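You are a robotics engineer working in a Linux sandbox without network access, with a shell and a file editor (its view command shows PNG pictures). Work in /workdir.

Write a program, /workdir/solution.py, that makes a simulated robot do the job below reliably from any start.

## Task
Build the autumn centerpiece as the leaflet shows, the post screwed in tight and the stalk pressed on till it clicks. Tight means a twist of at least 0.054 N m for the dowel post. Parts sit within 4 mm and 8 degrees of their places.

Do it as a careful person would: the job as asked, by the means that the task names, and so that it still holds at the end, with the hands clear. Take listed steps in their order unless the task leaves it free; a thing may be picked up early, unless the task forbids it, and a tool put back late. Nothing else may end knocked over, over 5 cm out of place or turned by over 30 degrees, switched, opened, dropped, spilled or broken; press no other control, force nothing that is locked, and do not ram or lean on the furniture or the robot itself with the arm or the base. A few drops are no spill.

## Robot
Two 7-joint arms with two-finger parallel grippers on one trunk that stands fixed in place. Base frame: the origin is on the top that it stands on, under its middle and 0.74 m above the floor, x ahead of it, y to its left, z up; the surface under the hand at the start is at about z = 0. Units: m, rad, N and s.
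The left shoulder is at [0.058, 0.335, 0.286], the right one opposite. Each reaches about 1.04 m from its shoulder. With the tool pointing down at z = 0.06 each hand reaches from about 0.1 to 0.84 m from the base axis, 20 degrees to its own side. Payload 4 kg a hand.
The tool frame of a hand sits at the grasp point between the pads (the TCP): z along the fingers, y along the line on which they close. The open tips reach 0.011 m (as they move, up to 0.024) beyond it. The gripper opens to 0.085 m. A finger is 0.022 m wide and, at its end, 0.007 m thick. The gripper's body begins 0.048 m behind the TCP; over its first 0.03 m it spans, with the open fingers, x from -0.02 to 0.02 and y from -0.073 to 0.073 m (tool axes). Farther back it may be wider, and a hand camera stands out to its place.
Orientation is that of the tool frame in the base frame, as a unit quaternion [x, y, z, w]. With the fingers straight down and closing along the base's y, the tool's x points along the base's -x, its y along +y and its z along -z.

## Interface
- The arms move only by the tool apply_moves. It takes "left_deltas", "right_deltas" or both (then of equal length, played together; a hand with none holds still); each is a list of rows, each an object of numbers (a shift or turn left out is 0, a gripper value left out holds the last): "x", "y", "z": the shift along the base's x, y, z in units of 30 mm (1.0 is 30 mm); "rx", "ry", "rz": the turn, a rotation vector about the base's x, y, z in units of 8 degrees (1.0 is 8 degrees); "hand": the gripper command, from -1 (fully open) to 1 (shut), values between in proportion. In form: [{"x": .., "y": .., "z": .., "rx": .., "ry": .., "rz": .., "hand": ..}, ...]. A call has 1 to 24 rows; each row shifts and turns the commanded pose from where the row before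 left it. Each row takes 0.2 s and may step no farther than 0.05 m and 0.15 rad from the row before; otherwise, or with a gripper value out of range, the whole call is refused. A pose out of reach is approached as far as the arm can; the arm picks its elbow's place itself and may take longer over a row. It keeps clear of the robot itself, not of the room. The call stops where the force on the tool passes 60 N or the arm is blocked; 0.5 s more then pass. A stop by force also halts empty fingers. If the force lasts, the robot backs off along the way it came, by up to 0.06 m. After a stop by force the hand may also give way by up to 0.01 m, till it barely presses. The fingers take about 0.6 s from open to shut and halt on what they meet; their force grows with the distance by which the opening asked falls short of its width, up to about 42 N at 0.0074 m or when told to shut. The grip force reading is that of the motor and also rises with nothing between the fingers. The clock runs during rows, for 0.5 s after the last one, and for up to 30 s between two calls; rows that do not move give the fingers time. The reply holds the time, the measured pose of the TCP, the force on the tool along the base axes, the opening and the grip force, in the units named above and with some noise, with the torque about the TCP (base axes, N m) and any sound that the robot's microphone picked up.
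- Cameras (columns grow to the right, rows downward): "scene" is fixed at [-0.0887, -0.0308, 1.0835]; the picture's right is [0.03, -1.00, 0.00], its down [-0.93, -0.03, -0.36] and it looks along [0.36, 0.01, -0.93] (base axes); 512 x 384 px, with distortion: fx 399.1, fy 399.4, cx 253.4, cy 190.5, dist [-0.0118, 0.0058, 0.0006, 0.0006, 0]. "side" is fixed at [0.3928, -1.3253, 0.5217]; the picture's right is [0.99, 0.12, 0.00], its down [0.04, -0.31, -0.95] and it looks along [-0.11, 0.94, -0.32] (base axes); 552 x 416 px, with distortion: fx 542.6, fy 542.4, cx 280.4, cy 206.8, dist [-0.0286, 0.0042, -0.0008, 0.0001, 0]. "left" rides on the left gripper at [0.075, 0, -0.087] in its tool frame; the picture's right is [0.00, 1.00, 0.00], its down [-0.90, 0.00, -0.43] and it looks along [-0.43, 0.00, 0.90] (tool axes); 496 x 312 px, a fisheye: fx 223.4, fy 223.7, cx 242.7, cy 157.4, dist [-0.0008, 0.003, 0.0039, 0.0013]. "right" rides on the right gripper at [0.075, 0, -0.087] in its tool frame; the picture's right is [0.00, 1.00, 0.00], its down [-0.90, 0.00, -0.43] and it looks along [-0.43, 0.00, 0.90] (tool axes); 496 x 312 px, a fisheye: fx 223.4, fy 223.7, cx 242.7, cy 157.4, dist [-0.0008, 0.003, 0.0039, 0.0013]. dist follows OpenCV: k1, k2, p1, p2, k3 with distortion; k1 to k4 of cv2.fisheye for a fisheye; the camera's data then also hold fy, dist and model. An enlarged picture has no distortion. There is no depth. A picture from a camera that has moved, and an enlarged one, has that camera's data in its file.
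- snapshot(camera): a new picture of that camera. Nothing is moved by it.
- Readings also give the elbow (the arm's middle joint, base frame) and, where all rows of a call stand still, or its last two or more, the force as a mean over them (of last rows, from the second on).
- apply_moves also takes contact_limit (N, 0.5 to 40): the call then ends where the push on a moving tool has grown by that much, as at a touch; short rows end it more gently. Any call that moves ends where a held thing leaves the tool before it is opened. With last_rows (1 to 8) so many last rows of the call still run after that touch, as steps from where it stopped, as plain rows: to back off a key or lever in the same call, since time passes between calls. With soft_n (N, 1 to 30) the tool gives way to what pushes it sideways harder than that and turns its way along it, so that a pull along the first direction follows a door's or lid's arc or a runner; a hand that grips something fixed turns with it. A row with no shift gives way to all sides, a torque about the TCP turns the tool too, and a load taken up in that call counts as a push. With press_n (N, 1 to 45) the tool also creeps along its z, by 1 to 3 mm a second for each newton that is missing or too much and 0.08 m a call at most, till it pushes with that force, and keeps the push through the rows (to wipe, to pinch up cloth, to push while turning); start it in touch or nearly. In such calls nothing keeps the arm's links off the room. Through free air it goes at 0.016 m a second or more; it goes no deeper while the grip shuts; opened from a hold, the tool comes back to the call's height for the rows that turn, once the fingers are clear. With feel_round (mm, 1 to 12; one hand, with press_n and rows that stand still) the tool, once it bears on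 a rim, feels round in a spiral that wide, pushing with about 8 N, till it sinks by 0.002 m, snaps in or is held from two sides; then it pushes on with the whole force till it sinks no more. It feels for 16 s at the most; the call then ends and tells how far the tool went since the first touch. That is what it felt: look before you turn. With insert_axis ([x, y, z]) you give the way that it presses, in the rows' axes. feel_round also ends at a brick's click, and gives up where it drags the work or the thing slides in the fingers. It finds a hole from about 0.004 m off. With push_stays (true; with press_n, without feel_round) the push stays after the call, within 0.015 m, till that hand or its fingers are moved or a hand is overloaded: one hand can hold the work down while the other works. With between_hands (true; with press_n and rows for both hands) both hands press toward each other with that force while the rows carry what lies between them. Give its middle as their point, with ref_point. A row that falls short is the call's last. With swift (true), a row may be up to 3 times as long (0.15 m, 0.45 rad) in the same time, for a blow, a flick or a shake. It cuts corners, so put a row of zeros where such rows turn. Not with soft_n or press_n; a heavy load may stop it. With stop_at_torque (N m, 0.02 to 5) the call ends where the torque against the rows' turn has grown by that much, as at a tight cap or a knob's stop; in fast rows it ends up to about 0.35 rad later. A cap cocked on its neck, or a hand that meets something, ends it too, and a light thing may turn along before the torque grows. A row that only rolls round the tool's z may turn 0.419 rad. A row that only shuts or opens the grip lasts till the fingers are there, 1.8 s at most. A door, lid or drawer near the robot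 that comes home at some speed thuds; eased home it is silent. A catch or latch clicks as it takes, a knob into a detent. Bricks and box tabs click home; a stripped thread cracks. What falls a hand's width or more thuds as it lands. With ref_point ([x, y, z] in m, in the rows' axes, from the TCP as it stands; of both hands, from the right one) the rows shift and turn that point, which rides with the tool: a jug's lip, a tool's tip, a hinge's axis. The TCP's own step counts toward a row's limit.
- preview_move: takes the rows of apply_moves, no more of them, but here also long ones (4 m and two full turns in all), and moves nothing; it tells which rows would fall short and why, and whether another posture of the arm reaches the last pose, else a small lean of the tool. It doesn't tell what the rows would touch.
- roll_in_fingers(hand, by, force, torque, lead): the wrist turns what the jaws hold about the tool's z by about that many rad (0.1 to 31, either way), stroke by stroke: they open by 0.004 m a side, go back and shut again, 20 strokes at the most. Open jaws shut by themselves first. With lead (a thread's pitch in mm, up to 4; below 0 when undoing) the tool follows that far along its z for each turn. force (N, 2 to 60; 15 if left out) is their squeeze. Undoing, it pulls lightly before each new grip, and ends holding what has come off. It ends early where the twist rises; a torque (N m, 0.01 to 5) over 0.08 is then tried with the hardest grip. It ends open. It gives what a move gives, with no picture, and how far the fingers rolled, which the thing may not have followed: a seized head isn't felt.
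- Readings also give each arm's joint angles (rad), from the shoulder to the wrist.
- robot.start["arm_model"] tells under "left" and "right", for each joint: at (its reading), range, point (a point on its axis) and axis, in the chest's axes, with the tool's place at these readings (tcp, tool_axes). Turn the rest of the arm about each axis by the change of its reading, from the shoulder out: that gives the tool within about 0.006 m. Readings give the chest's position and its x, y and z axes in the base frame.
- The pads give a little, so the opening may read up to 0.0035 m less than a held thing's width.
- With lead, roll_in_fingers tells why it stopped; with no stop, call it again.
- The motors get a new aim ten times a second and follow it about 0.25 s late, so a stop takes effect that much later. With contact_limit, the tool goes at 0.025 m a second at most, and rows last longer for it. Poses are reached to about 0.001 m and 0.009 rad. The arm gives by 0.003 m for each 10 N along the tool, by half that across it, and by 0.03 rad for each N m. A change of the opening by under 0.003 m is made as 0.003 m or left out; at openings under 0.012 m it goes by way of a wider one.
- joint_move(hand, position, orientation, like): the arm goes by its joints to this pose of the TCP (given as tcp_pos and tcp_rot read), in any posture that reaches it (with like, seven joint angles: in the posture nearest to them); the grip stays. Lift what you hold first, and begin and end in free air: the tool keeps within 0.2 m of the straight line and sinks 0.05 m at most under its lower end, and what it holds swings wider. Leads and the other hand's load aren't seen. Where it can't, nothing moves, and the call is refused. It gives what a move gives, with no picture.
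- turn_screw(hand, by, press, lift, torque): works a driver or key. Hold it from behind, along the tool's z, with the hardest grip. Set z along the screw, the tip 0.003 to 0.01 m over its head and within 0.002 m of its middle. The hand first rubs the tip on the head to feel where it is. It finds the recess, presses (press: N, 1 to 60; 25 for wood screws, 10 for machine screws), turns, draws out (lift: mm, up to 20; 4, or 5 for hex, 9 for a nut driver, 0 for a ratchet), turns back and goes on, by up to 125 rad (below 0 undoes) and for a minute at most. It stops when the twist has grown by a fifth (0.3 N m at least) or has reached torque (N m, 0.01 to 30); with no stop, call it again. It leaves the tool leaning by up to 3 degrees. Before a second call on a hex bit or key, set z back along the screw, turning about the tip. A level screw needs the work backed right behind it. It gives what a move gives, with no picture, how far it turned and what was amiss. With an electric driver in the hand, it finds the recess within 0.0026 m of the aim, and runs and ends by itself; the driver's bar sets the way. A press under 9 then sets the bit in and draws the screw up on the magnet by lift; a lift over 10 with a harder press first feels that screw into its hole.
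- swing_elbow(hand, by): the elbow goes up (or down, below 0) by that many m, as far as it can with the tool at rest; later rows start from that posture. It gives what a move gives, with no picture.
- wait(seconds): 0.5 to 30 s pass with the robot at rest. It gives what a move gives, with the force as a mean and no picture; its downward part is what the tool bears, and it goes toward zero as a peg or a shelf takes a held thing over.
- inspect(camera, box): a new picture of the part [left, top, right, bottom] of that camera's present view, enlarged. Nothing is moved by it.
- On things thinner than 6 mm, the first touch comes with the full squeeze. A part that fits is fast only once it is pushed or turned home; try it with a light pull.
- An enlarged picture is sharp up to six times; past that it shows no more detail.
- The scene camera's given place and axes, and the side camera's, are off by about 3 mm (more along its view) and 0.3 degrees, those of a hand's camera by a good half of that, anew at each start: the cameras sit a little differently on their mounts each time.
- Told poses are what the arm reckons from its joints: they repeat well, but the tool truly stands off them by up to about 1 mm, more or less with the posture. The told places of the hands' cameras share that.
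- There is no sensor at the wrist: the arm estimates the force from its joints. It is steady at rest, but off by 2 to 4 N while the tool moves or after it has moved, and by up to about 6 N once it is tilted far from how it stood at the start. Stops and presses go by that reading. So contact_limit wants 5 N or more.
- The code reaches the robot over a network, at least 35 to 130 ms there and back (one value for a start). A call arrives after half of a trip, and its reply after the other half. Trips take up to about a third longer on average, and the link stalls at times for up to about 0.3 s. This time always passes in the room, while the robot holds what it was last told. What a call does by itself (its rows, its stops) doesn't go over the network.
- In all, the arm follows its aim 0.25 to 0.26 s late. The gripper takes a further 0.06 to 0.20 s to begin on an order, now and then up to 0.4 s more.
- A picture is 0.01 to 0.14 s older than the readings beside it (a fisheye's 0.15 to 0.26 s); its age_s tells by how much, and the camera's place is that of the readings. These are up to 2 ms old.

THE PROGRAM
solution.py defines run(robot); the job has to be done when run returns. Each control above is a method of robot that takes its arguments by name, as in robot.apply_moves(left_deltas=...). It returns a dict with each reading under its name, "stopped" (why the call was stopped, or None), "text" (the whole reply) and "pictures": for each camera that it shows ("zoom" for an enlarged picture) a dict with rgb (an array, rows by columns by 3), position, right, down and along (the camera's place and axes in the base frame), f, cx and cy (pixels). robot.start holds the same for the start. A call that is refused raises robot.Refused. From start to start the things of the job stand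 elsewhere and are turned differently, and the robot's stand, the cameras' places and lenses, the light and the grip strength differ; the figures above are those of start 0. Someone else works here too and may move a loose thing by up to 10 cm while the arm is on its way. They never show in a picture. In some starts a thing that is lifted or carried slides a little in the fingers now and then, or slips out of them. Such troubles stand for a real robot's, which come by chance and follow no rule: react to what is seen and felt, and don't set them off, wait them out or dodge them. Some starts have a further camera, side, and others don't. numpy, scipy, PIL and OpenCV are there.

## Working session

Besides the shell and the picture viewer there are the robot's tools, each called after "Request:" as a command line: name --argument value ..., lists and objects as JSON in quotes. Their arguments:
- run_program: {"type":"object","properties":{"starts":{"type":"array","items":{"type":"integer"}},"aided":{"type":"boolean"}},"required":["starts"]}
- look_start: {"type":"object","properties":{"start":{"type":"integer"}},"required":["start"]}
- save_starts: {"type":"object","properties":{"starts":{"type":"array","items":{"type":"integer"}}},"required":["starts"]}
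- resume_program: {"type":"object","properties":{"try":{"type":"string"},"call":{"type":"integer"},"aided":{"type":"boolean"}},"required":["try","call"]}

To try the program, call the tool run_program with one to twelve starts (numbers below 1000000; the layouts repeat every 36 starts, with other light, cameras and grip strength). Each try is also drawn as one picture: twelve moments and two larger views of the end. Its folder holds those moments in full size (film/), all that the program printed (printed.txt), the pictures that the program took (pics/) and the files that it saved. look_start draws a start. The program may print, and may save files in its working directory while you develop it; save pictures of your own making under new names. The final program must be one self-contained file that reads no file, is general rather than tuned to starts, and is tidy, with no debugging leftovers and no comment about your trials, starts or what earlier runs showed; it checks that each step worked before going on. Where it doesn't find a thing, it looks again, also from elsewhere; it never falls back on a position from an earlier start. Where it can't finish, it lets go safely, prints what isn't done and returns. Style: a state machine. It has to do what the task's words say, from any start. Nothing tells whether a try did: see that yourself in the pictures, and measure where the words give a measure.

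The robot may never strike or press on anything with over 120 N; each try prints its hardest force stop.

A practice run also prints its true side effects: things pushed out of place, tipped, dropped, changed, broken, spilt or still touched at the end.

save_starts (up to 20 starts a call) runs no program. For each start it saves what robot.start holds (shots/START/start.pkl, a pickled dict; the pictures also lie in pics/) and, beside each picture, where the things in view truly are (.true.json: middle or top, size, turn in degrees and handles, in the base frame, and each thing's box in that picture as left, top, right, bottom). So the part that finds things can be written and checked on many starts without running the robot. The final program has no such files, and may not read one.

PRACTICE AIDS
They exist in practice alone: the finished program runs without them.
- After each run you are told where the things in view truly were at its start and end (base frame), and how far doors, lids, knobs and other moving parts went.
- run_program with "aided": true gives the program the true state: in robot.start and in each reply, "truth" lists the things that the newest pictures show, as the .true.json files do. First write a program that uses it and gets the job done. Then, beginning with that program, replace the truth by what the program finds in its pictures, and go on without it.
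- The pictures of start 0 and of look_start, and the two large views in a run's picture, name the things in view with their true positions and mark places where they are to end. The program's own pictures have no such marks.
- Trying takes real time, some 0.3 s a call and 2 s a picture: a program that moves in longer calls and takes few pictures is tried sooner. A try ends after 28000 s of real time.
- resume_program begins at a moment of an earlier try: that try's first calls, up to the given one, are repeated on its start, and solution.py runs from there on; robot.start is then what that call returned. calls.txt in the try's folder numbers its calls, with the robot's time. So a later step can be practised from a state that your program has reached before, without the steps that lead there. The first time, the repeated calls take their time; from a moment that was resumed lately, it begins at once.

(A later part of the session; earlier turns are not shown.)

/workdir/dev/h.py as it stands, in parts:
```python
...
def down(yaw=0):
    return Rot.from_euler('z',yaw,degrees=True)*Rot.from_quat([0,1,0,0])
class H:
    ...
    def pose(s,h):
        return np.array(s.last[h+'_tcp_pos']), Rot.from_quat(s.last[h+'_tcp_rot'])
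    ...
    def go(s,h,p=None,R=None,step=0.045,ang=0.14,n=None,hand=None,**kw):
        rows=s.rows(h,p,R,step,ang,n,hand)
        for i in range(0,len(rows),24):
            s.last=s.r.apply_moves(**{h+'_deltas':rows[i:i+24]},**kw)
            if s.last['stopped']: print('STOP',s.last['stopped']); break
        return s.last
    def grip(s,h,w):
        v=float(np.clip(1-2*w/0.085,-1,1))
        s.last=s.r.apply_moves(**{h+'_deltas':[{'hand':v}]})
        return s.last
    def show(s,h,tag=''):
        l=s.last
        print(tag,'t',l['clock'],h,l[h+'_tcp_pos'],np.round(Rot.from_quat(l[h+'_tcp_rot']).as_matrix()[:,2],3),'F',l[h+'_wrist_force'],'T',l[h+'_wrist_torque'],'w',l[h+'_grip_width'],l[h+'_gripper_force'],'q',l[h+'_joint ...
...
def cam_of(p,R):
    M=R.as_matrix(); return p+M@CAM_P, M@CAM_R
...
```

View /workdir/m.png

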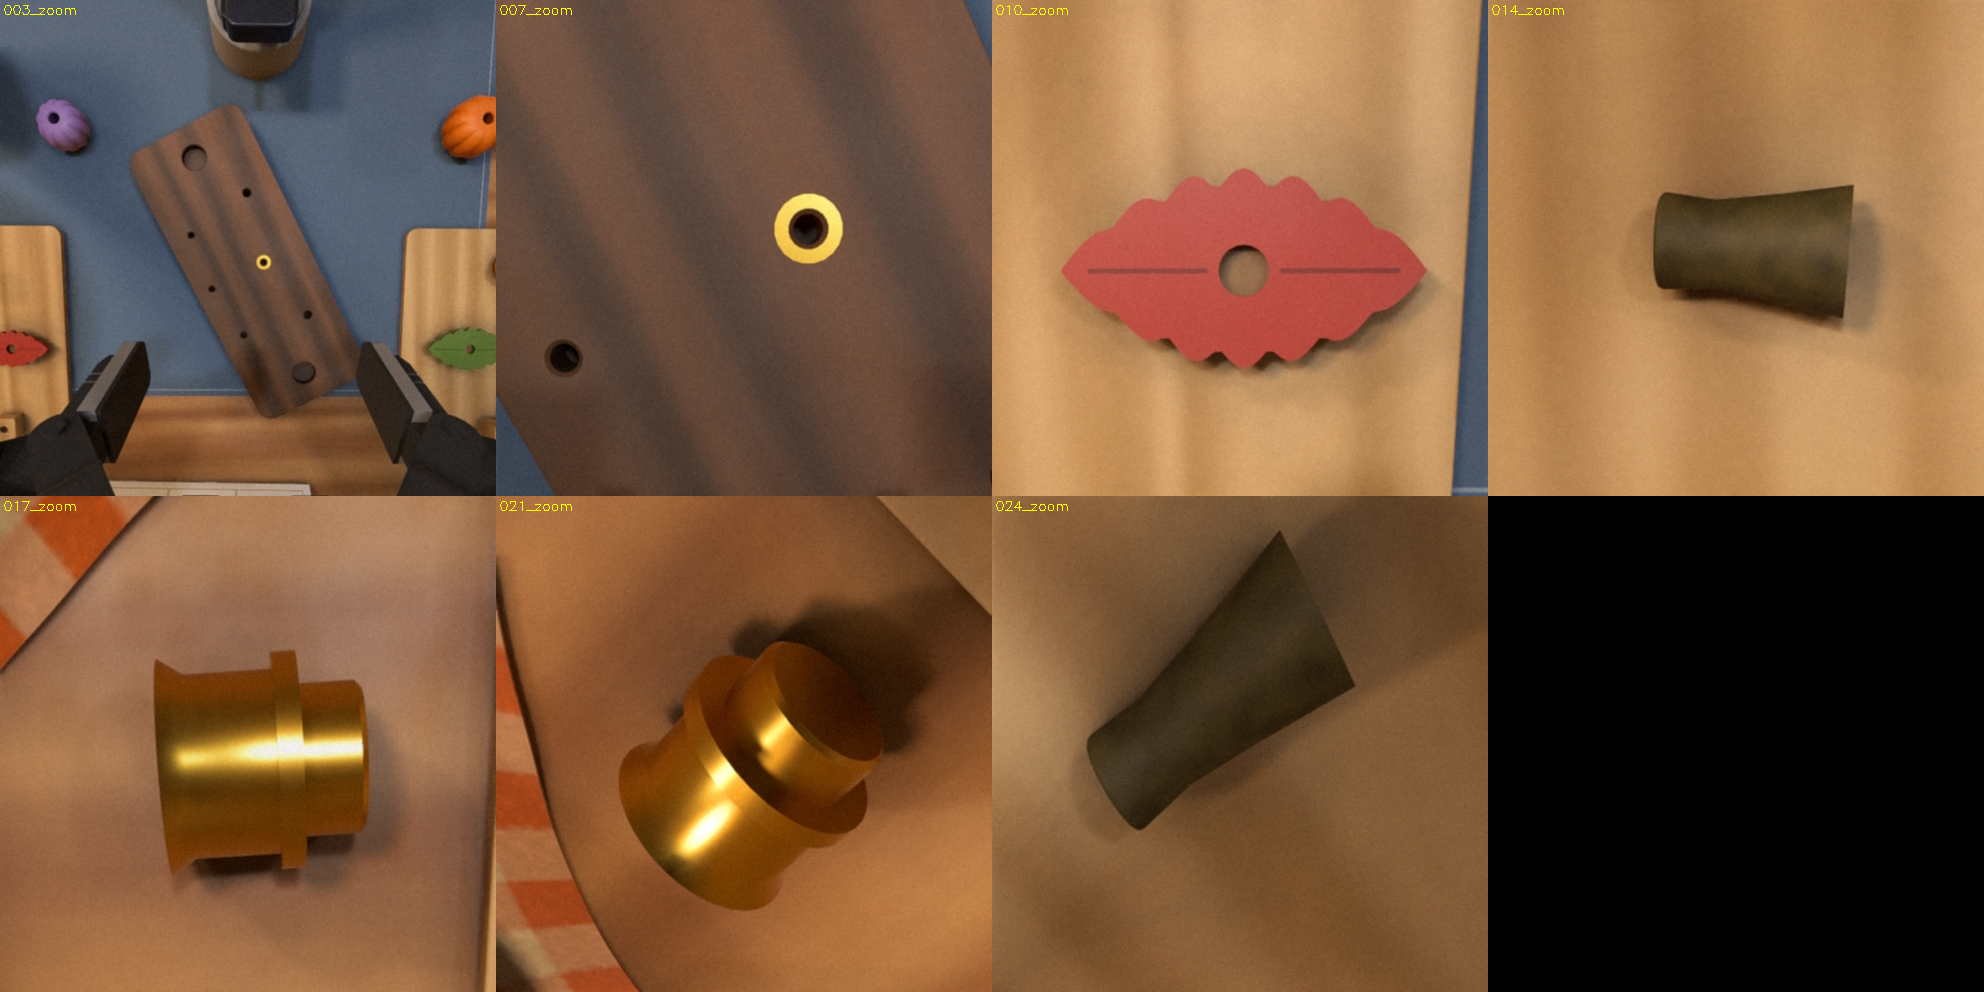

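```bash
cd /workdir; cat >> dev/h.py <<'E'

def _rz(a):
    c,s=np.cos(a),np.sin(a); M=np.zeros(np.shape(a)+(3,3)); M[...,0,0]=c;M[...,0,1]=-s;M[...,1,0]=s;M[...,1,1]=c;M[...,2,2]=1; return M
def _ry(a):
    c,s=np.cos(a),np.sin(a); M=np.zeros(np.shape(a)+(3,3)); M[...,0,0]=c;M[...,0,2]=s;M[...,2,0]=-s;M[...,2,2]=c;M[...,1,1]=1; return M
class Kin:
    def __init__(s,start,side):
        m=start['arm_model'][side]
        P=np.array(m['point'])+start['chest position']; A=np.array(m['axis']); tcp=np.array(m['tcp'])+start['chest position']
        s.S=P[1]; s.l1=np.linalg.norm(P[3]-P[1]); s.l2=np.linalg.norm(P[5]-P[3]); s.l3=np.linalg.norm(tcp-P[5])
        s.sg=np.array([np.sign(A[0,2]),1,np.sign(A[2]@(P[3]-P[1])),1,np.sign(A[4]@(P[5]-P[3])),1,np.sign(A[6]@(tcp-P[5]))])
        s.lim=np.array(m['range'])
        s.T=np.eye(3); s.T=s.fk(np.array(m['at']))[1].T@np.array(m['tool_axes']).T
    def fk(s,q):
        a=q*s.sg
        R3=_rz(a[...,0])@_ry(a[...,1])@_rz(a[...,2]); E=s.S+s.l1*R3[...,2]
        R5=R3@_ry(a[...,3])@_rz(a[...,4]); W=E+s.l2*R5[...,2]
        R=R5@_ry(a[...,5])@_rz(a[...,6])@s.T
        return W+s.l3*R[...,2],R,E,W
E
cat > solution.py <<'E'
import sys,os,pickle
sys.path.insert(0,'/workdir/dev')
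from h import *
def run(robot):
    h=H(robot)
    print('wall',time.time())
    for side in ('left','right'):
        k=Kin(robot.start,side); print(k.S,k.l1,k.l2,k.l3,k.sg,np.round(k.T,3))
    out=[]
    sc=robot.start['pictures']['side']
    def zside(X,half):
        v=np.array([sc['right'],sc['down'],sc['along']])@(np.array(X)-sc['position'])
        u=np.array([sc['cx'],sc['cy']])+sc['f']*v[:2]/v[2]; s=sc['f']*half/v[2]
        return robot.inspect(camera='side',box=[int(u[0]-s*1.33),int(max(0,u[1]-s)),int(u[0]+s*1.33),int(u[1]+s)])
    def timed(name,f):
        t=time.time(); c=h.last['clock']; r=f()
        if 'clock' in r: h.last=r
        print(name,'real %.2f sim %.2f'%(time.time()-t,h.last['clock']-c)); return r
    X=np.array([0.35,-0.55,0.20])
    d=X-sc['position']; d/=np.linalg.norm(d)
    z=np.array([0,0,-1.])-d*d[2]*-1; z/=np.linalg.norm(z)
    for name,y in (('y',d),('x',np.cross(z,d))):
        R=Rot.from_matrix(np.array([np.cross(y,z),y,z]).T)
        p=X+z*0.1
        r=timed('jm',lambda:robot.joint_move(hand='right',position=list(p),orientation=list(R.as_quat())))
        h.show('right')
        for w in ((0.085,0.0) if name=='y' else (0.0,0.02,0.05,0.085)):
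            timed('grip',lambda:h.grip('right',w)); h.show('right')
            r=timed('zoom',lambda:zside(X,0.14))
            out.append((name,r['pictures']['zoom'],h.pose('right'),h.last['right_grip_width']))
    pickle.dump(out,open('views.pkl','wb'))
    timed('go',lambda:h.go('right',[0.4,-0.3,0.3],down(0)))
    r=timed('prev',lambda:robot.preview_move(right_deltas=[{'x':-6,'z':-8},{'x':-3}]))
    print(r.keys(),r['text'])
    r=timed('prev',lambda:robot.preview_move(right_deltas=[{'z':-1}]))
    print(r.keys(),r['text'])
    r=timed('jm',lambda:robot.joint_move(hand='right',position=[0.3,0.0,0.3],orientation=list(down(120).as_quat())))
    print(r['text'])
    timed('wait',lambda:robot.wait(seconds=5))
    timed('swift',lambda:h.go('right',[0.4,-0.45,0.3],down(0),step=0.14,ang=0.4,swift=True)); h.show('right')
    print('wall',time.time())
E
```

```text
(no output)
```

Request:
run_program --starts '[0,1,2]'

```text
start 0: the program ran to its end; ended at 40 s after 20 calls; force stops 0; side effects: none; picture: runs/006_start0/film.png
truly, at the start (base frame, m): centerpiece plank middle [0.257, -0.006, 0.016], turned 28.0 degrees; large wooden leaf middle [0.345, 0.241, 0.021], turned -90.0 degrees; orange wooden pumpkin middle [0.107, 0.228, 0.021], turned 102.0 degrees; small wooden leaf middle [0.347, -0.271, 0.021], turned -90.0 degrees; lilac wooden pumpkin middle [0.107, -0.205, 0.018], turned -77.0 degrees; cream wooden pumpkin middle [0.505, 0.321, 0.017], turned -126.0 degrees; candle holder middle [0.252, 0.28, 0.025], turned -90.0 degrees; dinner candle middle [0.445, 0.352, 0.063], turned -90.0 degrees; pegged pine cone middle [0.39, 0.341, 0.044], turned 11.0 degrees; candle holder middle [0.33, -0.48, 0.017], turned -176.0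 degrees; dinner candle middle [0.445, -0.38, 0.063], turned -90.0 degrees; pegged pine cone middle [0.472, -0.302, 0.044], turned 93.0 degrees; red silk dahlia middle [0.255, 0.352, 0.04], turned -90.0 degrees; yellow silk dahlia middle [0.237, -0.344, 0.04], turned 77.0 degrees; pink silk dahlia middle [0.098, -0.474, 0.031], turned 90.0 degrees; dowel post middle [0.445, 0.28, 0.078], turned -90.0 degrees
truly, at the end (base frame, m): centerpiece plank middle [0.257, -0.006, 0.016], turned 28.0 degrees; large wooden leaf middle [0.345, 0.241, 0.021], turned -90.0 degrees; orange wooden pumpkin middle [0.107, 0.228, 0.021], turned 102.0 degrees; small wooden leaf middle [0.347, -0.271, 0.021], turned -90.0 degrees; lilac wooden pumpkin middle [0.107, -0.205, 0.018], turned -77.0 degrees; cream wooden pumpkin middle [0.505, 0.321, 0.017], turned -126.0 degrees; candle holder middle [0.252, 0.28, 0.025], turned -90.0 degrees; dinner candle middle [0.445, 0.352, 0.063], turned -90.0 degrees; pegged pine cone middle [0.39, 0.341, 0.044], turned 11.0 degrees; candle holder middle [0.33, -0.48, 0.017], turned -176.0 degrees; dinner candle middle [0.445, -0.38, 0.063], turned -90.0 degrees; pegged pine cone middle [0.472, -0.302, 0.044], turned 93.0 degrees; red silk dahlia middle [0.255, 0.352, 0.04], turned -90.0 degrees; yellow silk dahlia middle [0.237, -0.344, 0.04], turned 77.0 degrees; pink silk dahlia middle [0.098, -0.474, 0.031], turned 90.0 degrees; dowel post middle [0.445, 0.28, 0.078], turned -90.0 degrees
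m 0.00
jm real 2.71 sim 4.00
 t 10.1 right [0.3523, -0.588, 0.108] [ 0.023 -0.378 -0.925] F [-1.3, -0.7, 0.2] T [0.17, -0.16, 0.12] w 0.0 33.2 q [-0.314, 0.414, 0.19, 2.239, 0.742, 0.384, 1.428] None
grip real 0.57 sim 0.70
 t 10.8 right [0.3522, -0.5879, 0.1079] [ 0.023 -0.378 -0.925] F [-1.3, -0.7, 0.2] T [0.17, -0.14, 0.11] w 0.0 32.5 q [-0.314, 0.414, 0.19, 2.239, 0.742, 0.384, 1.428] None
zoom real 0.63 sim 0.00
grip real 0.82 sim 1.10
 t 11.9 right [0.3522, -0.5879, 0.1079] [ 0.023 -0.378 -0.925] F [-1.3, -0.7, 0.2] T [0.17, -0.15, 0.12] w 0.0201 0.2 q [-0.314, 0.414, 0.19, 2.239, 0.742, 0.384, 1.428] None
zoom real 0.75 sim 0.00
grip real 0.79 sim 1.20
 t 13.1 right [0.3522, -0.5879, 0.1079] [ 0.023 -0.378 -0.925] F [-1.3, -0.7, 0.3] T [0.17, -0.15, 0.12] w 0.05 0.1 q [-0.314, 0.414, 0.19, 2.239, 0.742, 0.384, 1.428] None
zoom real 0.61 sim 0.00
grip real 1.03 sim 1.30
 t 14.4 right [0.3522, -0.5879, 0.1079] [ 0.023 -0.378 -0.925] F [-1.3, -0.7, 0.2] T [0.16, -0.15, 0.11] w 0.0847 0.1 q [-0.314, 0.414, 0.19, 2.239, 0.742, 0.384, 1.428] None
zoom real 0.70 sim 0.00
go real 2.18 sim 3.00
prev real 0.66 sim 0.00
dict_keys(['stopped', 'text', 'right hand would fall short', 'pictures']) right hand would fall short: row 1, 2 (row 1: joint 4 at its end (1 is at the shoulder); short by 0.061 m and 0.0 rad; no clear posture reaches the last pose from here)
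prev real 0.11 sim 0.00
dict_keys(['stopped', 'text', 'every row is in reach', 'pictures']) every row is in reach
jm real 8.23 sim 14.50
clock: 31.9
left_tcp_pos: [0.4982, 0.217, 0.2746]
left_tcp_rot: [0.0, 1.0, 0.0, -0.001]
left_wrist_force: [-0.3, 0.0, -0.2]
left_wrist_torque: [0.02, -0.01, 0.0]
left_grip_width: 0.0853
left_gripper_force: 0.1
left_joint angles: [-0.325, 0.532, -0.934, 1.478, 0.431, 1.351, 2.503]
left_elbow: [0.256, 0.4041, 0.6508]
right_tcp_pos: [0.3003, 0.0002, 0.3003]
right_tcp_rot: [0.867, -0.498, 0.001, 0.0]
right_wrist_force: [-0.1, 2.7, -1.1]
right_wrist_torque: [-0.32, 0.08, -0.02]
right_grip_width: 0.0847
right_gripper_force: 0.1
right_joint angles: [1.55, 0.302, 0.822, 1.609, -0.225, 1.328, -1.74]
right_elbow: [0.07, -0.201, 0.686]
chest position: [0.0001, -0.0, 0.2856]
chest axes: [[1.0, 0.0, 0.0], [0.0, 1.0, 0.0], [0.0, 0.0, 1.0]]
wait real 3.33 sim 5.60
swift real 2.51 sim 3.00
 t 40.5 right [0.3994, -0.4494, 0.2996] [ 0.     0.002 -1.   ] F [-0.7, 1.9, 0.2] T [-0.26, -0.06, 0.11] w 0.0847 0.1 q [0.747, 0.374, 1.491, 1.759, -0.382, 1.368, -2.327] None
wall 1798158324.7674158

start 1: the program crashed; ended at 4 s after 3 calls; force stops 0; side effects: none; picture: runs/006_start1/film.png
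truly, at the start (base frame, m): centerpiece plank middle [0.35, -0.132, 0.016], turned 67.0 degrees; large wooden leaf middle [0.345, 0.141, 0.021], turned -90.0 degrees; orange wooden pumpkin middle [0.079, 0.075, 0.021], turned 15.0 degrees; small wooden leaf middle [0.347, -0.371, 0.021], turned -90.0 degrees; lilac wooden pumpkin middle [0.249, -0.384, 0.027], turned -126.0 degrees; cream wooden pumpkin middle [0.421, 0.076, 0.023], turned 103.0 degrees; candle holder middle [0.165, 0.065, 0.016], turned -168.0 degrees; dinner candle middle [0.445, 0.252, 0.063], turned -90.0 degrees; pegged pine cone middle [0.347, 0.252, 0.044], turned -90.0 degrees; candle holder middle [0.362, -0.529, 0.025], turned 125.0 degrees; dinner candle middle [0.445, -0.48, 0.063], turned -90.0 degrees; pegged pine cone middle [0.425, -0.347, 0.044], turned 110.0 degrees; red silk dahlia middle [0.255, 0.252, 0.04], turned -90.0 degrees; yellow silk dahlia middle [0.106, -0.47, 0.031], turned 157.0 degrees; pink silk dahlia middle [0.249, -0.524, 0.04], turned -66.0 degrees; dowel post middle [0.445, 0.18, 0.078], turned -90.0 degrees
truly, at the end (base frame, m): centerpiece plank middle [0.35, -0.132, 0.016], turned 67.0 degrees; large wooden leaf middle [0.345, 0.141, 0.021], turned -90.0 degrees; orange wooden pumpkin middle [0.079, 0.075, 0.021], turned 15.0 degrees; small wooden leaf middle [0.347, -0.371, 0.021], turned -90.0 degrees; lilac wooden pumpkin middle [0.249, -0.384, 0.027], turned -126.0 degrees; cream wooden pumpkin middle [0.421, 0.076, 0.023], turned 103.0 degrees; candle holder middle [0.165, 0.065, 0.016], turned -168.0 degrees; dinner candle middle [0.445, 0.252, 0.063], turned -90.0 degrees; pegged pine cone middle [0.347, 0.252, 0.044], turned -90.0 degrees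; candle holder middle [0.362, -0.529, 0.025], turned 125.0 degrees; dinner candle middle [0.445, -0.48, 0.063], turned -90.0 degrees; pegged pine cone middle [0.425, -0.347, 0.044], turned 110.0 degrees; red silk dahlia middle [0.255, 0.252, 0.04], turned -90.0 degrees; yellow silk dahlia middle [0.106, -0.47, 0.031], turned 157.0 degrees; pink silk dahlia middle [0.249, -0.524, 0.04], turned -66.0 degrees; dowel post middle [0.445, 0.18, 0.078], turned -90.0 degrees
wall 1798158292.6824377
[0.0619 0.335  0.2858] 0.4208467773430135 0.31440219464882874 0.3095000646203486 [-1.  1.  1.  1.  1.  1.  1.] [[-1.  0.  0.]
 [-0. -1.  0.]
 [ 0.  0.  1.]]
[ 0.0648 -0.3276  0.2858] 0.4208581946451797 0.3144640042993792 0.30950046849722207 [ 1.  1. -1.  1. -1.  1. -1.] [[-1. -0.  0.]
 [ 0. -1.  0.]
 [ 0.  0.  1.]]
jm real 1.86 sim 3.00
 t 3.0 right [0.3109, -0.5708, 0.1097] [-0.383 -0.203 -0.901] F [0.4, -1.2, -1.1] T [0.08, 0.19, -0.05] w 0.0853 0.0 q [1.967, -0.841, 2.072, 1.974, 0.988, 1.384, 1.653] None
grip real 0.72 sim 0.80
 t 3.8 right [0.3112, -0.5704, 0.1099] [-0.381 -0.204 -0.902] F [0.4, -1.2, -1.1] T [0.09, 0.18, -0.05] w 0.0853 0.0 q [1.969, -0.841, 2.072, 1.972, 0.986, 1.384, 1.653] None
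Traceback (most recent call last):
  File "solution.py", line 29, in run
    r=timed('zoom',lambda:zside(X,0.14))
  File "solution.py", line 16, in timed
    t=time.time(); c=h.last['clock']; r=f()
                                        ~^^
  File "solution.py", line 29, in <lambda>
    r=timed('zoom',lambda:zside(X,0.14))
                          ~~~~~^^^^^^^^
  File "solution.py", line 14, in zside
    return robot.inspect(camera='side',box=[int(u[0]-s*1.33),int(max(0,u[1]-s)),int(u[0]+s*1.33),int(u[1]+s)])
           ~~~~~~~~~~~~~^^^^^^^^^^^^^^^^^^^^^^^^^^^^^^^^^^^^^^^^^^^^^^^^^^^^^^^^^^^^^^^^^^^^^^^^^^^^^^^^^^^^^^
Refused: 555 is not a number from 0 to 552

start 2: the program crashed; ended at 4 s after 3 calls; force stops 0; side effects: none; picture: runs/006_start2/film.png
truly, at the start (base frame, m): centerpiece plank middle [0.282, 0.016, 0.016], turned -98.0 degrees; large wooden leaf middle [0.345, 0.291, 0.021], turned -90.0 degrees; orange wooden pumpkin middle [0.243, 0.243, 0.03], turned 86.0 degrees; small wooden leaf middle [0.347, -0.221, 0.021], turned -90.0 degrees; lilac wooden pumpkin middle [0.093, -0.167, 0.018], turned -104.0 degrees; cream wooden pumpkin middle [0.392, 0.38, 0.023], turned -17.0 degrees; candle holder middle [0.252, 0.33, 0.025], turned -90.0 degrees; dinner candle middle [0.445, 0.402, 0.063], turned -90.0 degrees; pegged pine cone middle [0.318, 0.408, 0.044], turned -19.0 degrees; candle holder middle [0.518, -0.37, 0.017], turned 91.0 degrees; dinner candle middle [0.445, -0.33, 0.063], turned -90.0 degrees; pegged pine cone middle [0.412, -0.264, 0.044], turned -155.0 degrees; red silk dahlia middle [0.141, 0.207, 0.031], turned 148.0 degrees; yellow silk dahlia middle [0.146, -0.387, 0.031], turned 158.0 degrees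; pink silk dahlia middle [0.178, -0.281, 0.031], turned -82.0 degrees; dowel post middle [0.445, 0.33, 0.078], turned -90.0 degrees
truly, at the end (base frame, m): centerpiece plank middle [0.282, 0.016, 0.016], turned -98.0 degrees; large wooden leaf middle [0.345, 0.291, 0.021], turned -90.0 degrees; orange wooden pumpkin middle [0.243, 0.243, 0.03], turned 86.0 degrees; small wooden leaf middle [0.347, -0.221, 0.021], turned -90.0 degrees; lilac wooden pumpkin middle [0.093, -0.167, 0.018], turned -104.0 degrees; cream wooden pumpkin middle [0.392, 0.38, 0.023], turned -17.0 degrees; candle holder middle [0.252, 0.33, 0.025], turned -90.0 degrees; dinner candle middle [0.445, 0.402, 0.063], turned -90.0 degrees; pegged pine cone middle [0.318, 0.408, 0.044], turned -19.0 degrees; candle holder middle [0.518, -0.37, 0.017], turned 91.0 degrees; dinner candle middle [0.445, -0.33, 0.063], turned -90.0 degrees; pegged pine cone middle [0.412, -0.264, 0.044], turned -155.0 degrees; red silk dahlia middle [0.141, 0.207, 0.031], turned 148.0 degrees; yellow silk dahlia middle [0.146, -0.387, 0.031], turned 158.0 degrees; pink silk dahlia middle [0.178, -0.281, 0.031], turned -82.0 degrees; dowel post middle [0.445, 0.33, 0.078], turned -90.0 degrees
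wall 1798158292.2397177
[0.057  0.3345 0.2858] 0.42086997992254094 0.3143681440604312 0.3095001615508463 [-1.  1.  1.  1.  1.  1.  1.] [[-1. -0. -0.]
 [ 0. -1. -0.]
 [-0. -0.  1.]]
[ 0.0605 -0.3354  0.2858] 0.4207859907363837 0.3144551319345894 0.3095004684972221 [ 1.  1. -1.  1. -1.  1. -1.] [[-1.  0.  0.]
 [-0. -1. -0.]
 [ 0. -0.  1.]]
jm real 2.58 sim 2.70
 t 2.7 right [0.3145, -0.608, 0.1261] [-0.348 -0.571 -0.743] F [0.0, -2.7, 1.5] T [0.36, 0.0, -0.37] w 0.0852 0.0 q [-0.188, 0.586, 0.12, 2.086, 0.864, 0.901, 2.185] None
grip real 0.69 sim 0.80
 t 3.5 right [0.3153, -0.6079, 0.1258] [-0.353 -0.571 -0.741] F [-0.1, -2.9, 1.2] T [0.31, 0.02, -0.31] w 0.0852 0.0 q [-0.188, 0.592, 0.117, 2.079, 0.859, 0.911, 2.192] None
Traceback (most recent call last):
  File "solution.py", line 29, in run
    r=timed('zoom',lambda:zside(X,0.14))
  File "solution.py", line 16, in timed
    t=time.time(); c=h.last['clock']; r=f()
                                        ~^^
  File "solution.py", line 29, in <lambda>
    r=timed('zoom',lambda:zside(X,0.14))
                          ~~~~~^^^^^^^^
  File "solution.py", line 14, in zside
    return robot.inspect(camera='side',box=[int(u[0]-s*1.33),int(max(0,u[1]-s)),int(u[0]+s*1.33),int(u[1]+s)])
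           ~~~~~~~~~~~~~^^^^^^^^^^^^^^^^^^^^^^^^^^^^^^^^^^^^^^^^^^^^^^^^^^^^^^^^^^^^^^^^^^^^^^^^^^^^^^^^^^^^^^
Refused: 554 is not a number from 0 to 552
```

```bash
cd /workdir; head -12 runs/006_start0/printed.txt | cut -c1-150; cat > dev/gripfig.py <<'E'
import pickle,numpy as np,cv2
out=pickle.load(open('runs/006_start0/views.pkl','rb'))
ims=[]
for name,pic,(p,R),w in out:
    if name=='x' and w>0.08 : pass
    M=R.as_matrix()
    # rectify onto plane through the tcp: horizontal = tool x or y, vertical = tool z ; 2.5 px/mm
    a=M[:,0] if name=='y' else M[:,1]
    u=np.arange(-100,100,0.4)/1000; v=np.arange(-230,40,0.4)/1000
    X=p+u[None,:,None]*a+v[:,None,None]*M[:,2]
    c=(X-pic['position'])@np.array([pic['right'],pic['down'],pic['along']]).T
    im=cv2.remap(pic['rgb'][...,::-1].copy(),(pic['f']*c[...,0]/c[...,2]+pic['cx']).astype('f4'),(pic['f']*c[...,1]/c[...,2]+pic['cy']).astype('f4'),cv2.INTER_CUBIC)
    im=(255*(im/255.)**0.6).astype('u1')
    for g in range(-100,100,20):
        x=int((g+100)/0.4); im[::4,x]=(0,255,255); cv2.putText(im,str(g),(x,10),0,0.35,(0,255,255))
    for g in range(-220,40,20):
        y=int((g+230)/0.4); im[y,::4]=(0,255,255); cv2.putText(im,str(g),(0,y),0,0.35,(0,255,255))
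    cv2.putText(im,f'{name} {w}',(200,660),0,0.6,(0,255,255))
    ims.append(im)
cv2.imwrite('m.png',np.vstack([np.hstack(ims[:3]),np.hstack(ims[3:])]))
E
python3 dev/gripfig.py
```

```text
wall 1798158292.4906814
[0.0584 0.3351 0.2856] 0.42081702674677984 0.3144617782815584 0.3095008562185249 [-1.  1.  1.  1.  1.  1.  1.] [[-1. -0.  0.]
 [ 0. -1. -0.]
 [ 0. -0.  1.]]
[ 0.0593 -0.3353  0.2856] 0.42081589798865726 0.3144526196424511 0.309500032310176 [ 1.  1. -1.  1. -1.  1. -1.] [[-1.  0.  0.]
 [-0. -1. -0.]
 [ 0. -0.  1.]]
jm real 3.35 sim 3.70
 t 3.7 right [0.3519, -0.588, 0.1079] [ 0.023 -0.38  -0.925] F [0.7, 0.4, 0.5] T [0.09, 0.11, 0.09] w 0.0853 0.0 q [-1.049, 0.559, -0.796, 2.217, 1.24
grip real 0.49 sim 0.80
 t 4.5 right [0.352, -0.588, 0.1079] [ 0.023 -0.38  -0.925] F [0.6, 0.4, 0.4] T [0.09, 0.1, 0.1] w 0.0853 0.1 q [-1.049, 0.559, -0.796, 2.217, 1.246, 
zoom real 1.13 sim 0.00
```

View /workdir/m.png

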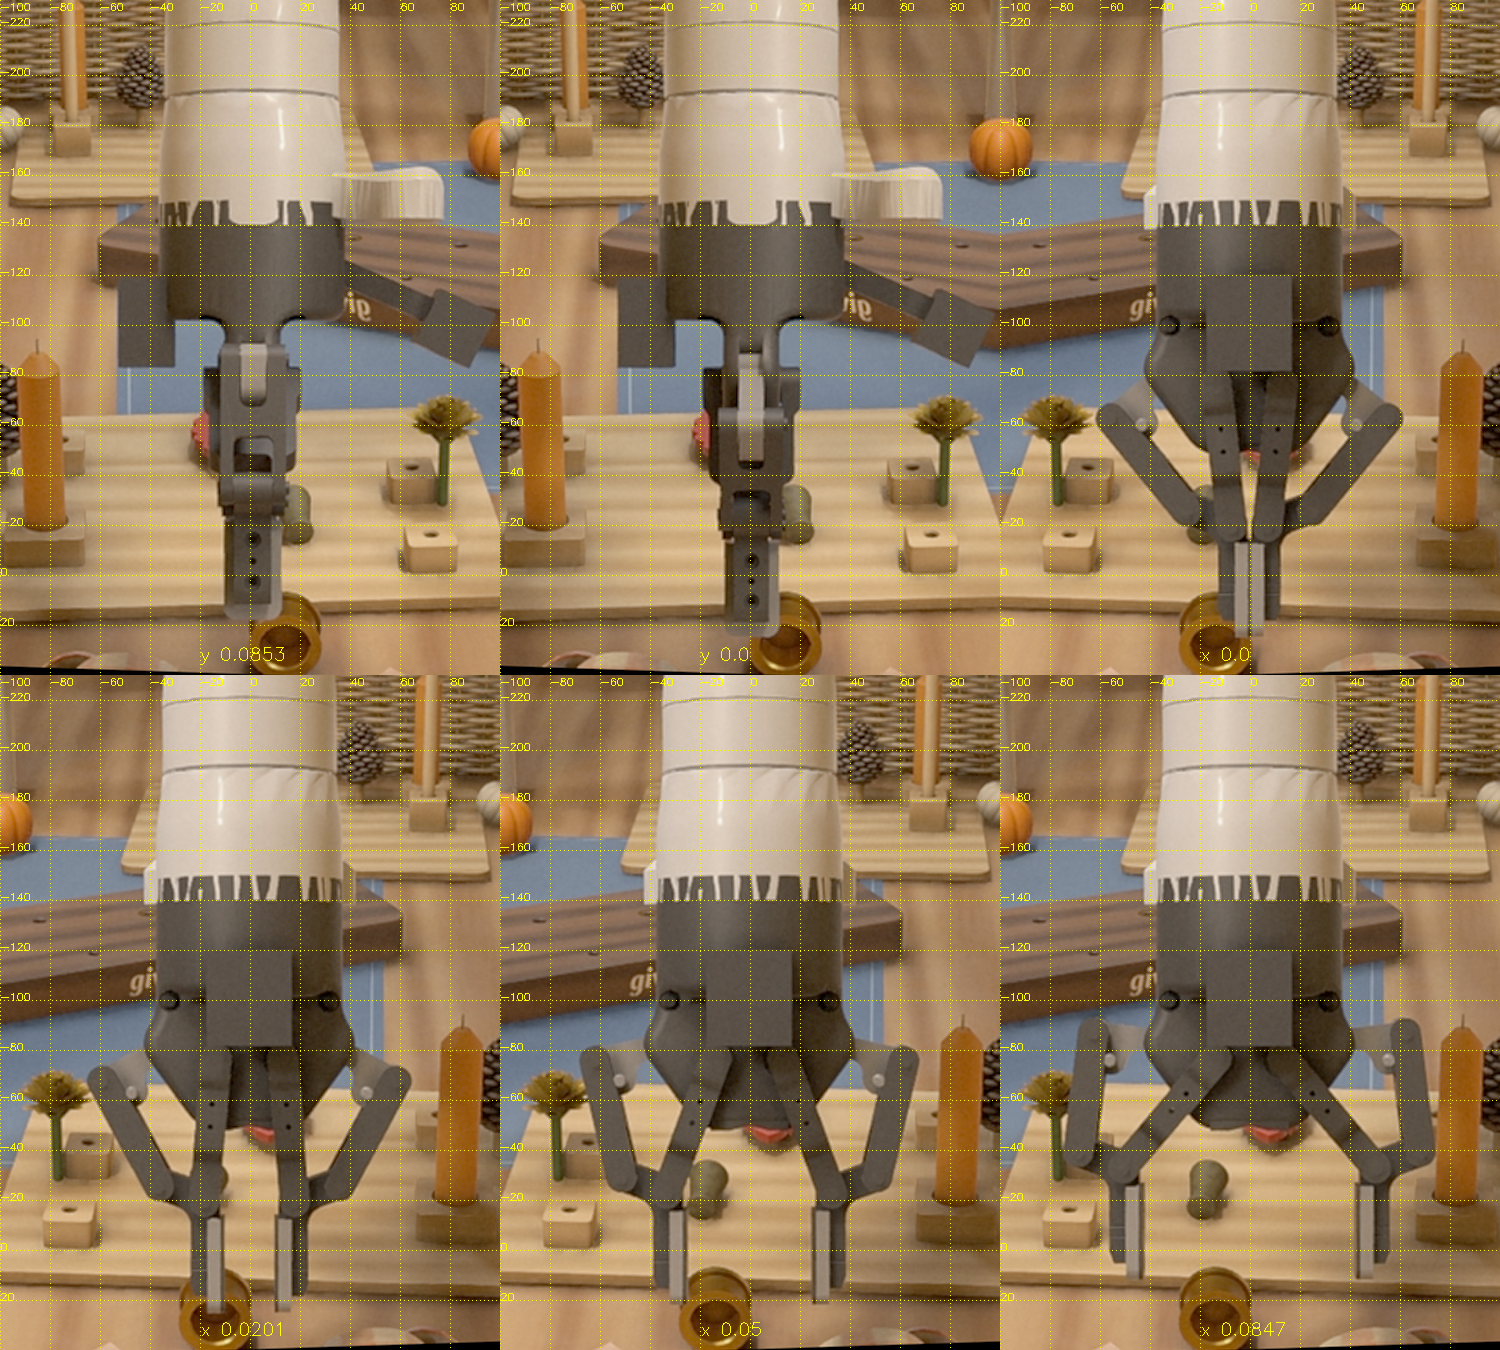

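```bash
cd /workdir; cat > solution.py <<'E'
import sys,os,pickle
sys.path.insert(0,'/workdir/dev')
from h import *
def run(robot):
    h=H(robot)
    L=open('log.txt','w')
    T=np.array([0.33,-0.1,0.16]); RT=down(-60)
    def rep(tag):
        p,R=h.pose('right'); print(tag,h.last['clock'],np.round((p-T)*1000,1),np.round(np.degrees((R*RT.inv()).as_rotvec()),2),h.last['right_wrist_force'],file=L)
    def mv(rows,**kw):
        h.last=robot.apply_moves(right_deltas=rows,**kw)
    h.go('right',T,RT); rep('go')
    h.last=robot.wait(seconds=0.5); rep('wait')
    h.last=robot.wait(seconds=1); rep('wait')
    mv([{}]); rep('zero')
    for i in range(3):
        h.go('right',T,RT); rep('corr')
    for ax in 'xyz':
        for d in (0.3,0.3,0.3,-0.3,-0.3,-0.3,1,-1,3,-3):
            mv([{ax:d/30}]); rep(f'{ax}{d}')
    mv([{'x':1.5}]*3+[{'x':-1.5}]*3); rep('there and back')
    mv([{'x':1.5}]*3+[{'x':-1.5}]*3+[{}]*3); rep('there and back 0')
    mv([{'x':4.5},{},{'x':-4.5},{}],swift=True); rep('swift there and back')
    mv([{'rz':3}]*3+[{}]+[{'rz':-3}]*3+[{}]*2,swift=True); rep('swift turn and back')
    mv([{}]); rep('zero')
    mv([{'rz':0.3/8}]); rep('rz .3')
    mv([{'rx':0.3/8}]); rep('rx .3')
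    mv([{'rx':0.3/8}]); rep('rx .3')
    mv([{'z':-1}],contact_limit=6); rep('z-30 contact')
    mv([{'z':1}]); rep('z+30')
    p=robot.inspect(camera='right',box=[200,100,280,180])['pictures']['zoom']; print(p['position'],cam_of(*h.pose('right'))[0],p['along'],cam_of(*h.pose('right'))[1][:,2],file=L)
    p=robot.inspect(camera='right',box=[200,100,280,180])['pictures']['zoom']; print(p['position'],p['along'],file=L)
    h.last=robot.wait(seconds=0.5); rep('wait')
    L.close()
E
```

```text
(no output)
```

Request:
run_program --starts '[0]'

```text
start 0: the program ran to its end; ended at 47 s after 50 calls; force stops 0; side effects: none; picture: runs/007_start0/film.png
truly, at the start (base frame, m): centerpiece plank middle [0.257, -0.006, 0.016], turned 28.0 degrees; large wooden leaf middle [0.345, 0.241, 0.021], turned -90.0 degrees; orange wooden pumpkin middle [0.107, 0.228, 0.021], turned 102.0 degrees; small wooden leaf middle [0.347, -0.271, 0.021], turned -90.0 degrees; lilac wooden pumpkin middle [0.107, -0.205, 0.018], turned -77.0 degrees; cream wooden pumpkin middle [0.505, 0.321, 0.017], turned -126.0 degrees; candle holder middle [0.252, 0.28, 0.025], turned -90.0 degrees; dinner candle middle [0.445, 0.352, 0.063], turned -90.0 degrees; pegged pine cone middle [0.39, 0.341, 0.044], turned 11.0 degrees; candle holder middle [0.33, -0.48, 0.017], turned -176.0 degrees; dinner candle middle [0.445, -0.38, 0.063], turned -90.0 degrees; pegged pine cone middle [0.472, -0.302, 0.044], turned 93.0 degrees; red silk dahlia middle [0.255, 0.352, 0.04], turned -90.0 degrees; yellow silk dahlia middle [0.237, -0.344, 0.04], turned 77.0 degrees; pink silk dahlia middle [0.098, -0.474, 0.031], turned 90.0 degrees; dowel post middle [0.445, 0.28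, 0.078], turned -90.0 degrees
truly, at the end (base frame, m): centerpiece plank middle [0.257, -0.006, 0.016], turned 28.0 degrees; large wooden leaf middle [0.345, 0.241, 0.021], turned -90.0 degrees; orange wooden pumpkin middle [0.107, 0.228, 0.021], turned 102.0 degrees; small wooden leaf middle [0.347, -0.271, 0.021], turned -90.0 degrees; lilac wooden pumpkin middle [0.107, -0.205, 0.018], turned -77.0 degrees; cream wooden pumpkin middle [0.505, 0.321, 0.017], turned -126.0 degrees; candle holder middle [0.252, 0.28, 0.025], turned -90.0 degrees; dinner candle middle [0.445, 0.352, 0.063], turned -90.0 degrees; pegged pine cone middle [0.39, 0.341, 0.044], turned 11.0 degrees; candle holder middle [0.33, -0.48, 0.017], turned -176.0 degrees; dinner candle middle [0.445, -0.38, 0.063], turned -90.0 degrees; pegged pine cone middle [0.472, -0.302, 0.044], turned 93.0 degrees; red silk dahlia middle [0.255, 0.352, 0.04], turned -90.0 degrees; yellow silk dahlia middle [0.237, -0.344, 0.04], turned 77.0 degrees; pink silk dahlia middle [0.098, -0.474, 0.031], turned 90.0 degrees; dowel post middle [0.445, 0.28, 0.078], turned -90.0 degrees
```

```bash
cd /workdir; cat $(ls -d runs/* | tail -1)/log.txt
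```

```text
go 2.2 [ 0.3 -0.2 -0.9] [-0.21 -0.14 -0.26] [1.0, 0.2, -0.4]
wait 3.3 [ 0.4 -0.1 -0.4] [-0.06 -0.1   0.1 ] [1.7, 1.0, 0.4]
wait 4.8 [ 0.4 -0.1 -0.5] [-0.06 -0.1   0.1 ] [1.6, 1.0, 0.4]
zero 5.6 [ 0.4 -0.1 -0.5] [-0.06 -0.1   0.1 ] [1.6, 1.0, 0.4]
corr 6.4 [-0.7 -0.5  0.6] [-0.06 -0.1   0.1 ] [-0.2, 0.6, -0.6]
corr 7.1 [ 0.2 -0.5 -1.1] [-0.08  0.31 -0.26] [-1.7, 2.6, 0.4]
corr 7.9 [-0.1  1.4  0.9] [-0.02 -0.26  0.25] [-2.2, -1.0, -0.2]
x0.3 8.7 [-0.2  1.2  0.8] [-0.02 -0.26  0.25] [-2.2, -1.0, -0.2]
x0.3 9.4 [1.2 1.2 0.5] [-0.02 -0.26  0.25] [-1.4, -0.4, 0.9]
x0.3 10.2 [1.1 1.2 0.5] [-0.02 -0.26  0.25] [-1.5, -0.5, 0.9]
x-0.3 11.0 [1.1 1.2 0.5] [-0.02 -0.26  0.25] [-1.5, -0.4, 0.9]
x-0.3 11.8 [1.1 1.2 0.5] [-0.02 -0.26  0.25] [-1.4, -0.4, 0.9]
x-0.3 12.5 [-0.2  1.2  0.5] [-0.02 -0.26  0.25] [0.0, -0.2, -1.0]
x1 13.3 [1.2 1.3 0.6] [-0.02 -0.26  0.25] [0.1, -0.1, -1.9]
x-1 14.1 [-0.1  1.2  0.5] [-0.02 -0.26  0.25] [0.2, -0.4, -1.1]
x3 14.8 [3.1 0.2 0.7] [-0.02 -0.26  0.25] [-2.8, 0.5, -0.2]
x-3 15.6 [-0.1  0.6  0.7] [-0.02 -0.26  0.25] [-1.3, -0.4, -0.3]
y0.3 16.4 [-0.1  1.3  0.6] [-0.02 -0.26  0.25] [-1.0, 1.1, 0.3]
y0.3 17.2 [0.  0.8 0.7] [-0.02 -0.26  0.25] [-1.0, 1.8, 0.5]
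y0.3 17.9 [0.2 2.  1. ] [-0.02 -0.26  0.25] [-0.1, 1.1, -0.1]
y-0.3 18.7 [0.2 1.9 0.9] [-0.02 -0.26  0.25] [0.0, 1.1, -0.1]
y-0.3 19.5 [0.2 0.8 0.6] [-0.02 -0.26  0.25] [0.6, 1.1, 0.5]
y-0.3 20.2 [0.2 0.8 0.6] [-0.02 -0.26  0.25] [0.6, 1.1, 0.6]
y1 21.0 [0.  2.1 0.8] [-0.02 -0.26  0.25] [1.0, 1.7, -0.4]
y-1 21.8 [0.1 0.9 0.5] [-0.02 -0.26  0.25] [0.4, 2.6, 0.1]
y3 22.6 [0.  4.1 0.7] [-0.02 -0.26  0.25] [-0.6, 0.5, -1.4]
y-3 23.3 [0.1 0.5 0.5] [-0.02 -0.26  0.25] [0.7, 1.2, -1.2]
z0.3 24.1 [0.  0.7 0.4] [-0.02 -0.26  0.25] [0.6, 1.2, -1.2]
z0.3 24.9 [0.  0.7 1.5] [-0.02 -0.26  0.25] [0.0, 0.3, -1.5]
z0.3 25.6 [0.  0.6 1.4] [-0.02 -0.26  0.25] [0.0, 0.3, -1.4]
z-0.3 26.4 [0.  0.6 1.4] [-0.02 -0.26  0.25] [0.0, 0.4, -1.5]
z-0.3 27.2 [0.  0.6 1.4] [-0.02 -0.26  0.25] [-0.1, 0.3, -1.6]
z-0.3 28.0 [-0.2  0.8  0.4] [-0.02 -0.26  0.25] [-0.8, 0.1, -0.1]
z1 28.7 [0.  0.8 1.4] [-0.02 -0.26  0.25] [-1.0, -0.1, 0.5]
z-1 29.5 [0.1 0.7 0.2] [-0.02 -0.26  0.25] [0.7, 0.6, -0.9]
z3 30.3 [0.1 0.8 3.4] [-0.02 -0.26  0.25] [-1.5, 1.9, -0.8]
z-3 31.1 [0.  0.9 0.8] [-0.02 -0.26  0.25] [-2.1, 1.4, -1.0]
there and back 32.8 [ 0.2 -0.1  0.4] [ 0.01 -0.67  0.25] [-0.3, 1.6, -0.7]
there and back 0 35.3 [0.  0.1 0.9] [-0.02 -0.26  0.25] [0.8, 1.4, -2.3]
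swift there and back 37.0 [-0.1  0.6  1. ] [ 0.4  -0.23  0.1 ] [-0.1, 0.7, -1.8]
swift turn and back 39.8 [0.7 0.5 0.8] [0.16 0.04 0.1 ] [-1.9, 1.2, -0.8]
zero 40.6 [0.6 0.5 0.6] [0.06 0.1  0.25] [-2.0, 1.3, -0.9]
rz .3 41.5 [0.6 0.5 0.6] [0.06 0.1  0.25] [-2.0, 1.2, -0.9]
rx .3 42.2 [0.7 0.5 0.5] [ 0.6  -0.34  0.1 ] [-1.2, 0.7, -1.3]
rx .3 43.0 [0.5 0.4 0.6] [ 0.6  -0.34  0.16] [-1.1, 0.7, -1.3]
z-30 contact 44.8 [  0.    0.3 -29.9] [ 0.6  -0.34  0.16] [-1.1, 1.2, -1.0]
z+30 45.7 [-0.1  0.7  0.8] [ 0.71 -0.15  0.25] [-1.4, 0.7, -1.1]
[ 0.2914 -0.0349  0.2476] [ 0.29189288 -0.03559834  0.24850153] [ 0.2189 -0.3589 -0.9074] [ 0.2190215  -0.3603875  -0.90669166]
[ 0.2914 -0.0348  0.2476] [ 0.219  -0.359  -0.9073]
wait 47.0 [-0.2  0.7  0.3] [ 0.71 -0.15  0.25] [-1.2, 0.6, -1.6]
```

```bash
cd /workdir; df -h . | tail -1; cat > dev/geo.py <<'E'
import numpy as np
import cv2
from scipy.spatial.transform import Rotation as Rot

UP = np.array([0.0, 0.0, 1.0])
DOWN_AXES = np.diag([-1.0, 1.0, -1.0])


def unit(v):
    v = np.asarray(v, float)
    return v / np.maximum(np.linalg.norm(v, axis=-1, keepdims=True), 1e-12)


def turn(axis, angle):
    return Rot.from_rotvec(np.multiply.outer(angle, unit(axis))).as_matrix()


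def rotvec(matrix):
    return Rot.from_matrix(matrix).as_rotvec()


def wrap(angle):
    return (angle + np.pi) % (2 * np.pi) - np.pi


def tool_axes(yaw, tilt=0.0):
    """Fingers down; tilt > 0 swings them toward the azimuth yaw, which lowers the camera."""
    return turn(UP, yaw) @ turn([0, -1, 0], tilt) @ DOWN_AXES


def yaw_of(axes):
    return np.arctan2(-axes[..., 0, 1], axes[..., 1, 1])


class Pose:
    def __init__(self, p, axes):
        self.p, self.axes = np.array(p, float), np.array(axes, float)

    def out(self, local):
        return self.p + np.asarray(local) @ self.axes.T

    def into(self, point):
        return (np.asarray(point) - self.p) @ self.axes

    def shifted(self, by):
        return Pose(self.p + by, self.axes)
E
cat > dev/collect.py <<'E'
import sys,pickle,time
from geo import *
D=np.radians
def rows_to(cur,poses):
    out=[]
    for q in poses:
        d=(q.p-cur.p)/0.03; w=np.degrees(rotvec(q.axes@cur.axes.T))/8
        out.append(dict(zip(('x','y','z','rx','ry','rz'),map(float,np.r_[d,w])))); cur=q
    return out
class A:
    def __init__(s,robot,side):
        s.r=robot; s.side=side; s.sg=1 if side=='left' else -1; st=robot.start
        s.cmd=Pose(st[side+'_tcp_pos'],Rot.from_quat(st[side+'_tcp_rot']).as_matrix()); s.q=np.array(st[side+'_joint angles'])
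        s.S=np.array([0.059,0.335*s.sg,0.286])
    def twist(s,P):
        w=P.out([0,0,-0.3095])-s.S; az=np.arctan2(w[1],w[0]); return az,(s.sg*(yaw_of(P.axes)-az))%(2*np.pi)
    def path(s,P,n=None):
        a0,t0=s.twist(s.cmd); a1,t1=s.twist(P)
        est=np.pi-s.q[6]-s.q[4]*np.cos(s.q[5]); t0=est+wrap(t0-est)
        y0=a0+s.sg*t0; y1=a1+s.sg*t1
        l0=turn(UP,-y0)@s.cmd.axes; l1=turn(UP,-y1)@P.axes; w=rotvec(l1@l0.T)
        d0=s.cmd.p-s.S; d1=P.p-s.S
        r0,r1=np.hypot(*d0[:2]),np.hypot(*d1[:2]); b0,b1=np.arctan2(d0[1],d0[0]),np.arctan2(d1[1],d1[0])
        L=np.hypot(np.hypot(r1-r0,max(r0,r1)*(b1-b0)),d1[2]-d0[2])
        k=int(max(1,np.ceil(L/0.048),np.ceil(np.hypot(y1-y0,np.linalg.norm(w))/0.145)))
        if n: k=n
        out=[]
        for t in np.arange(1,k+1)/k:
            r=r0+t*(r1-r0); b=b0+t*(b1-b0)
            out.append(Pose(s.S+[r*np.cos(b),r*np.sin(b),d0[2]+t*(d1[2]-d0[2])],turn(UP,y0+t*(y1-y0))@Rot.from_rotvec(w*t).as_matrix()@l0))
        return out
def move(robot,arms,targets,hand=None):
    n=max(len(a.path(t)) for a,t in zip(arms,targets))
    rows={a.side+'_deltas':rows_to(a.cmd,a.path(t,n))+[{}] for a,t in zip(arms,targets)}
    if hand is not None:
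        for v in rows.values(): v[0]['hand']=hand
    for i in range(0,n+1,24):
        r=robot.apply_moves(**{k:v[i:i+24] for k,v in rows.items()})
    for a,t in zip(arms,targets):
        a.cmd=t; a.q=np.array(r[a.side+'_joint angles'])
    return r
def fishbox(P,X,half):
    c=P.out([0.0755,0,-0.0865]); M=P.axes@np.array([[0,1,0],[-0.9027,0,-0.4302],[-0.4302,0,0.9027]]).T
    v=M.T@(np.array(X)-c); r=np.hypot(v[0],v[1]); th=np.arctan2(r,v[2])
    u=np.array([242.7,157.4])+223.4*th*v[:2]/max(r,1e-9); s=max(42,223.4*half/np.linalg.norm(v))
    u=np.clip(u,s,[496-s,312-s])
    return [int(u[0]-s),int(u[1]-s),int(u[0]+s),int(u[1]+s)]
def run(robot):
    L,R=A(robot,'left'),A(robot,'right'); out=[]; log=open('log.txt','w')
    def shot(a,box,tag,r):
        z=robot.inspect(camera=a.side,box=box)
        pic=z['pictures']['zoom']
        out.append(dict(tag=tag,side=a.side,pic={k:v for k,v in pic.items() if k!='rgb'},png=cv2.imencode('.png',pic['rgb'])[1],truth=z.get('truth'),reading={k:v for k,v in r.items() if k.startswith(a.side)}))
    for i,(yl,yr) in enumerate(((0.47,-0.10),(0.26,-0.33),(0.05,-0.56))):
        T=[]
        for a,y in ((L,yl),(R,yr)):
            ax=tool_axes(a.sg*D(90),D(-9))
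            T.append(Pose(np.array([0.31,y,0.47])-ax@[0.0755,0,-0.0865],ax))
        r=move(robot,(L,R),T)
        for a,t in zip((L,R),T):
            print(i,a.side,r['clock'],np.round(np.array(r[a.side+'_tcp_pos'])-t.p,4),a.q,r['stopped'],file=log)
            shot(a,[88,10,258,180],'survey',r); shot(a,[228,10,398,180],'survey',r)
        if i==1:
            for w in (0.02,):
                r=robot.apply_moves(left_deltas=[{'hand':1-2*w/0.085}],right_deltas=[{'hand':1-2*w/0.085}])
                for a in (L,R): shot(a,[201,146,285,230],'fingers',r)
            r=robot.apply_moves(left_deltas=[{'hand':-1}],right_deltas=[{'hand':-1}])
    pickle.dump(out,open('views.pkl','wb')); log.close()
E
cat > solution.py <<'E'
import sys
sys.path.insert(0,'/workdir/dev')
from collect import run
E
```

```text
/dev/vda        252G  1.5G   80G   2% /
```

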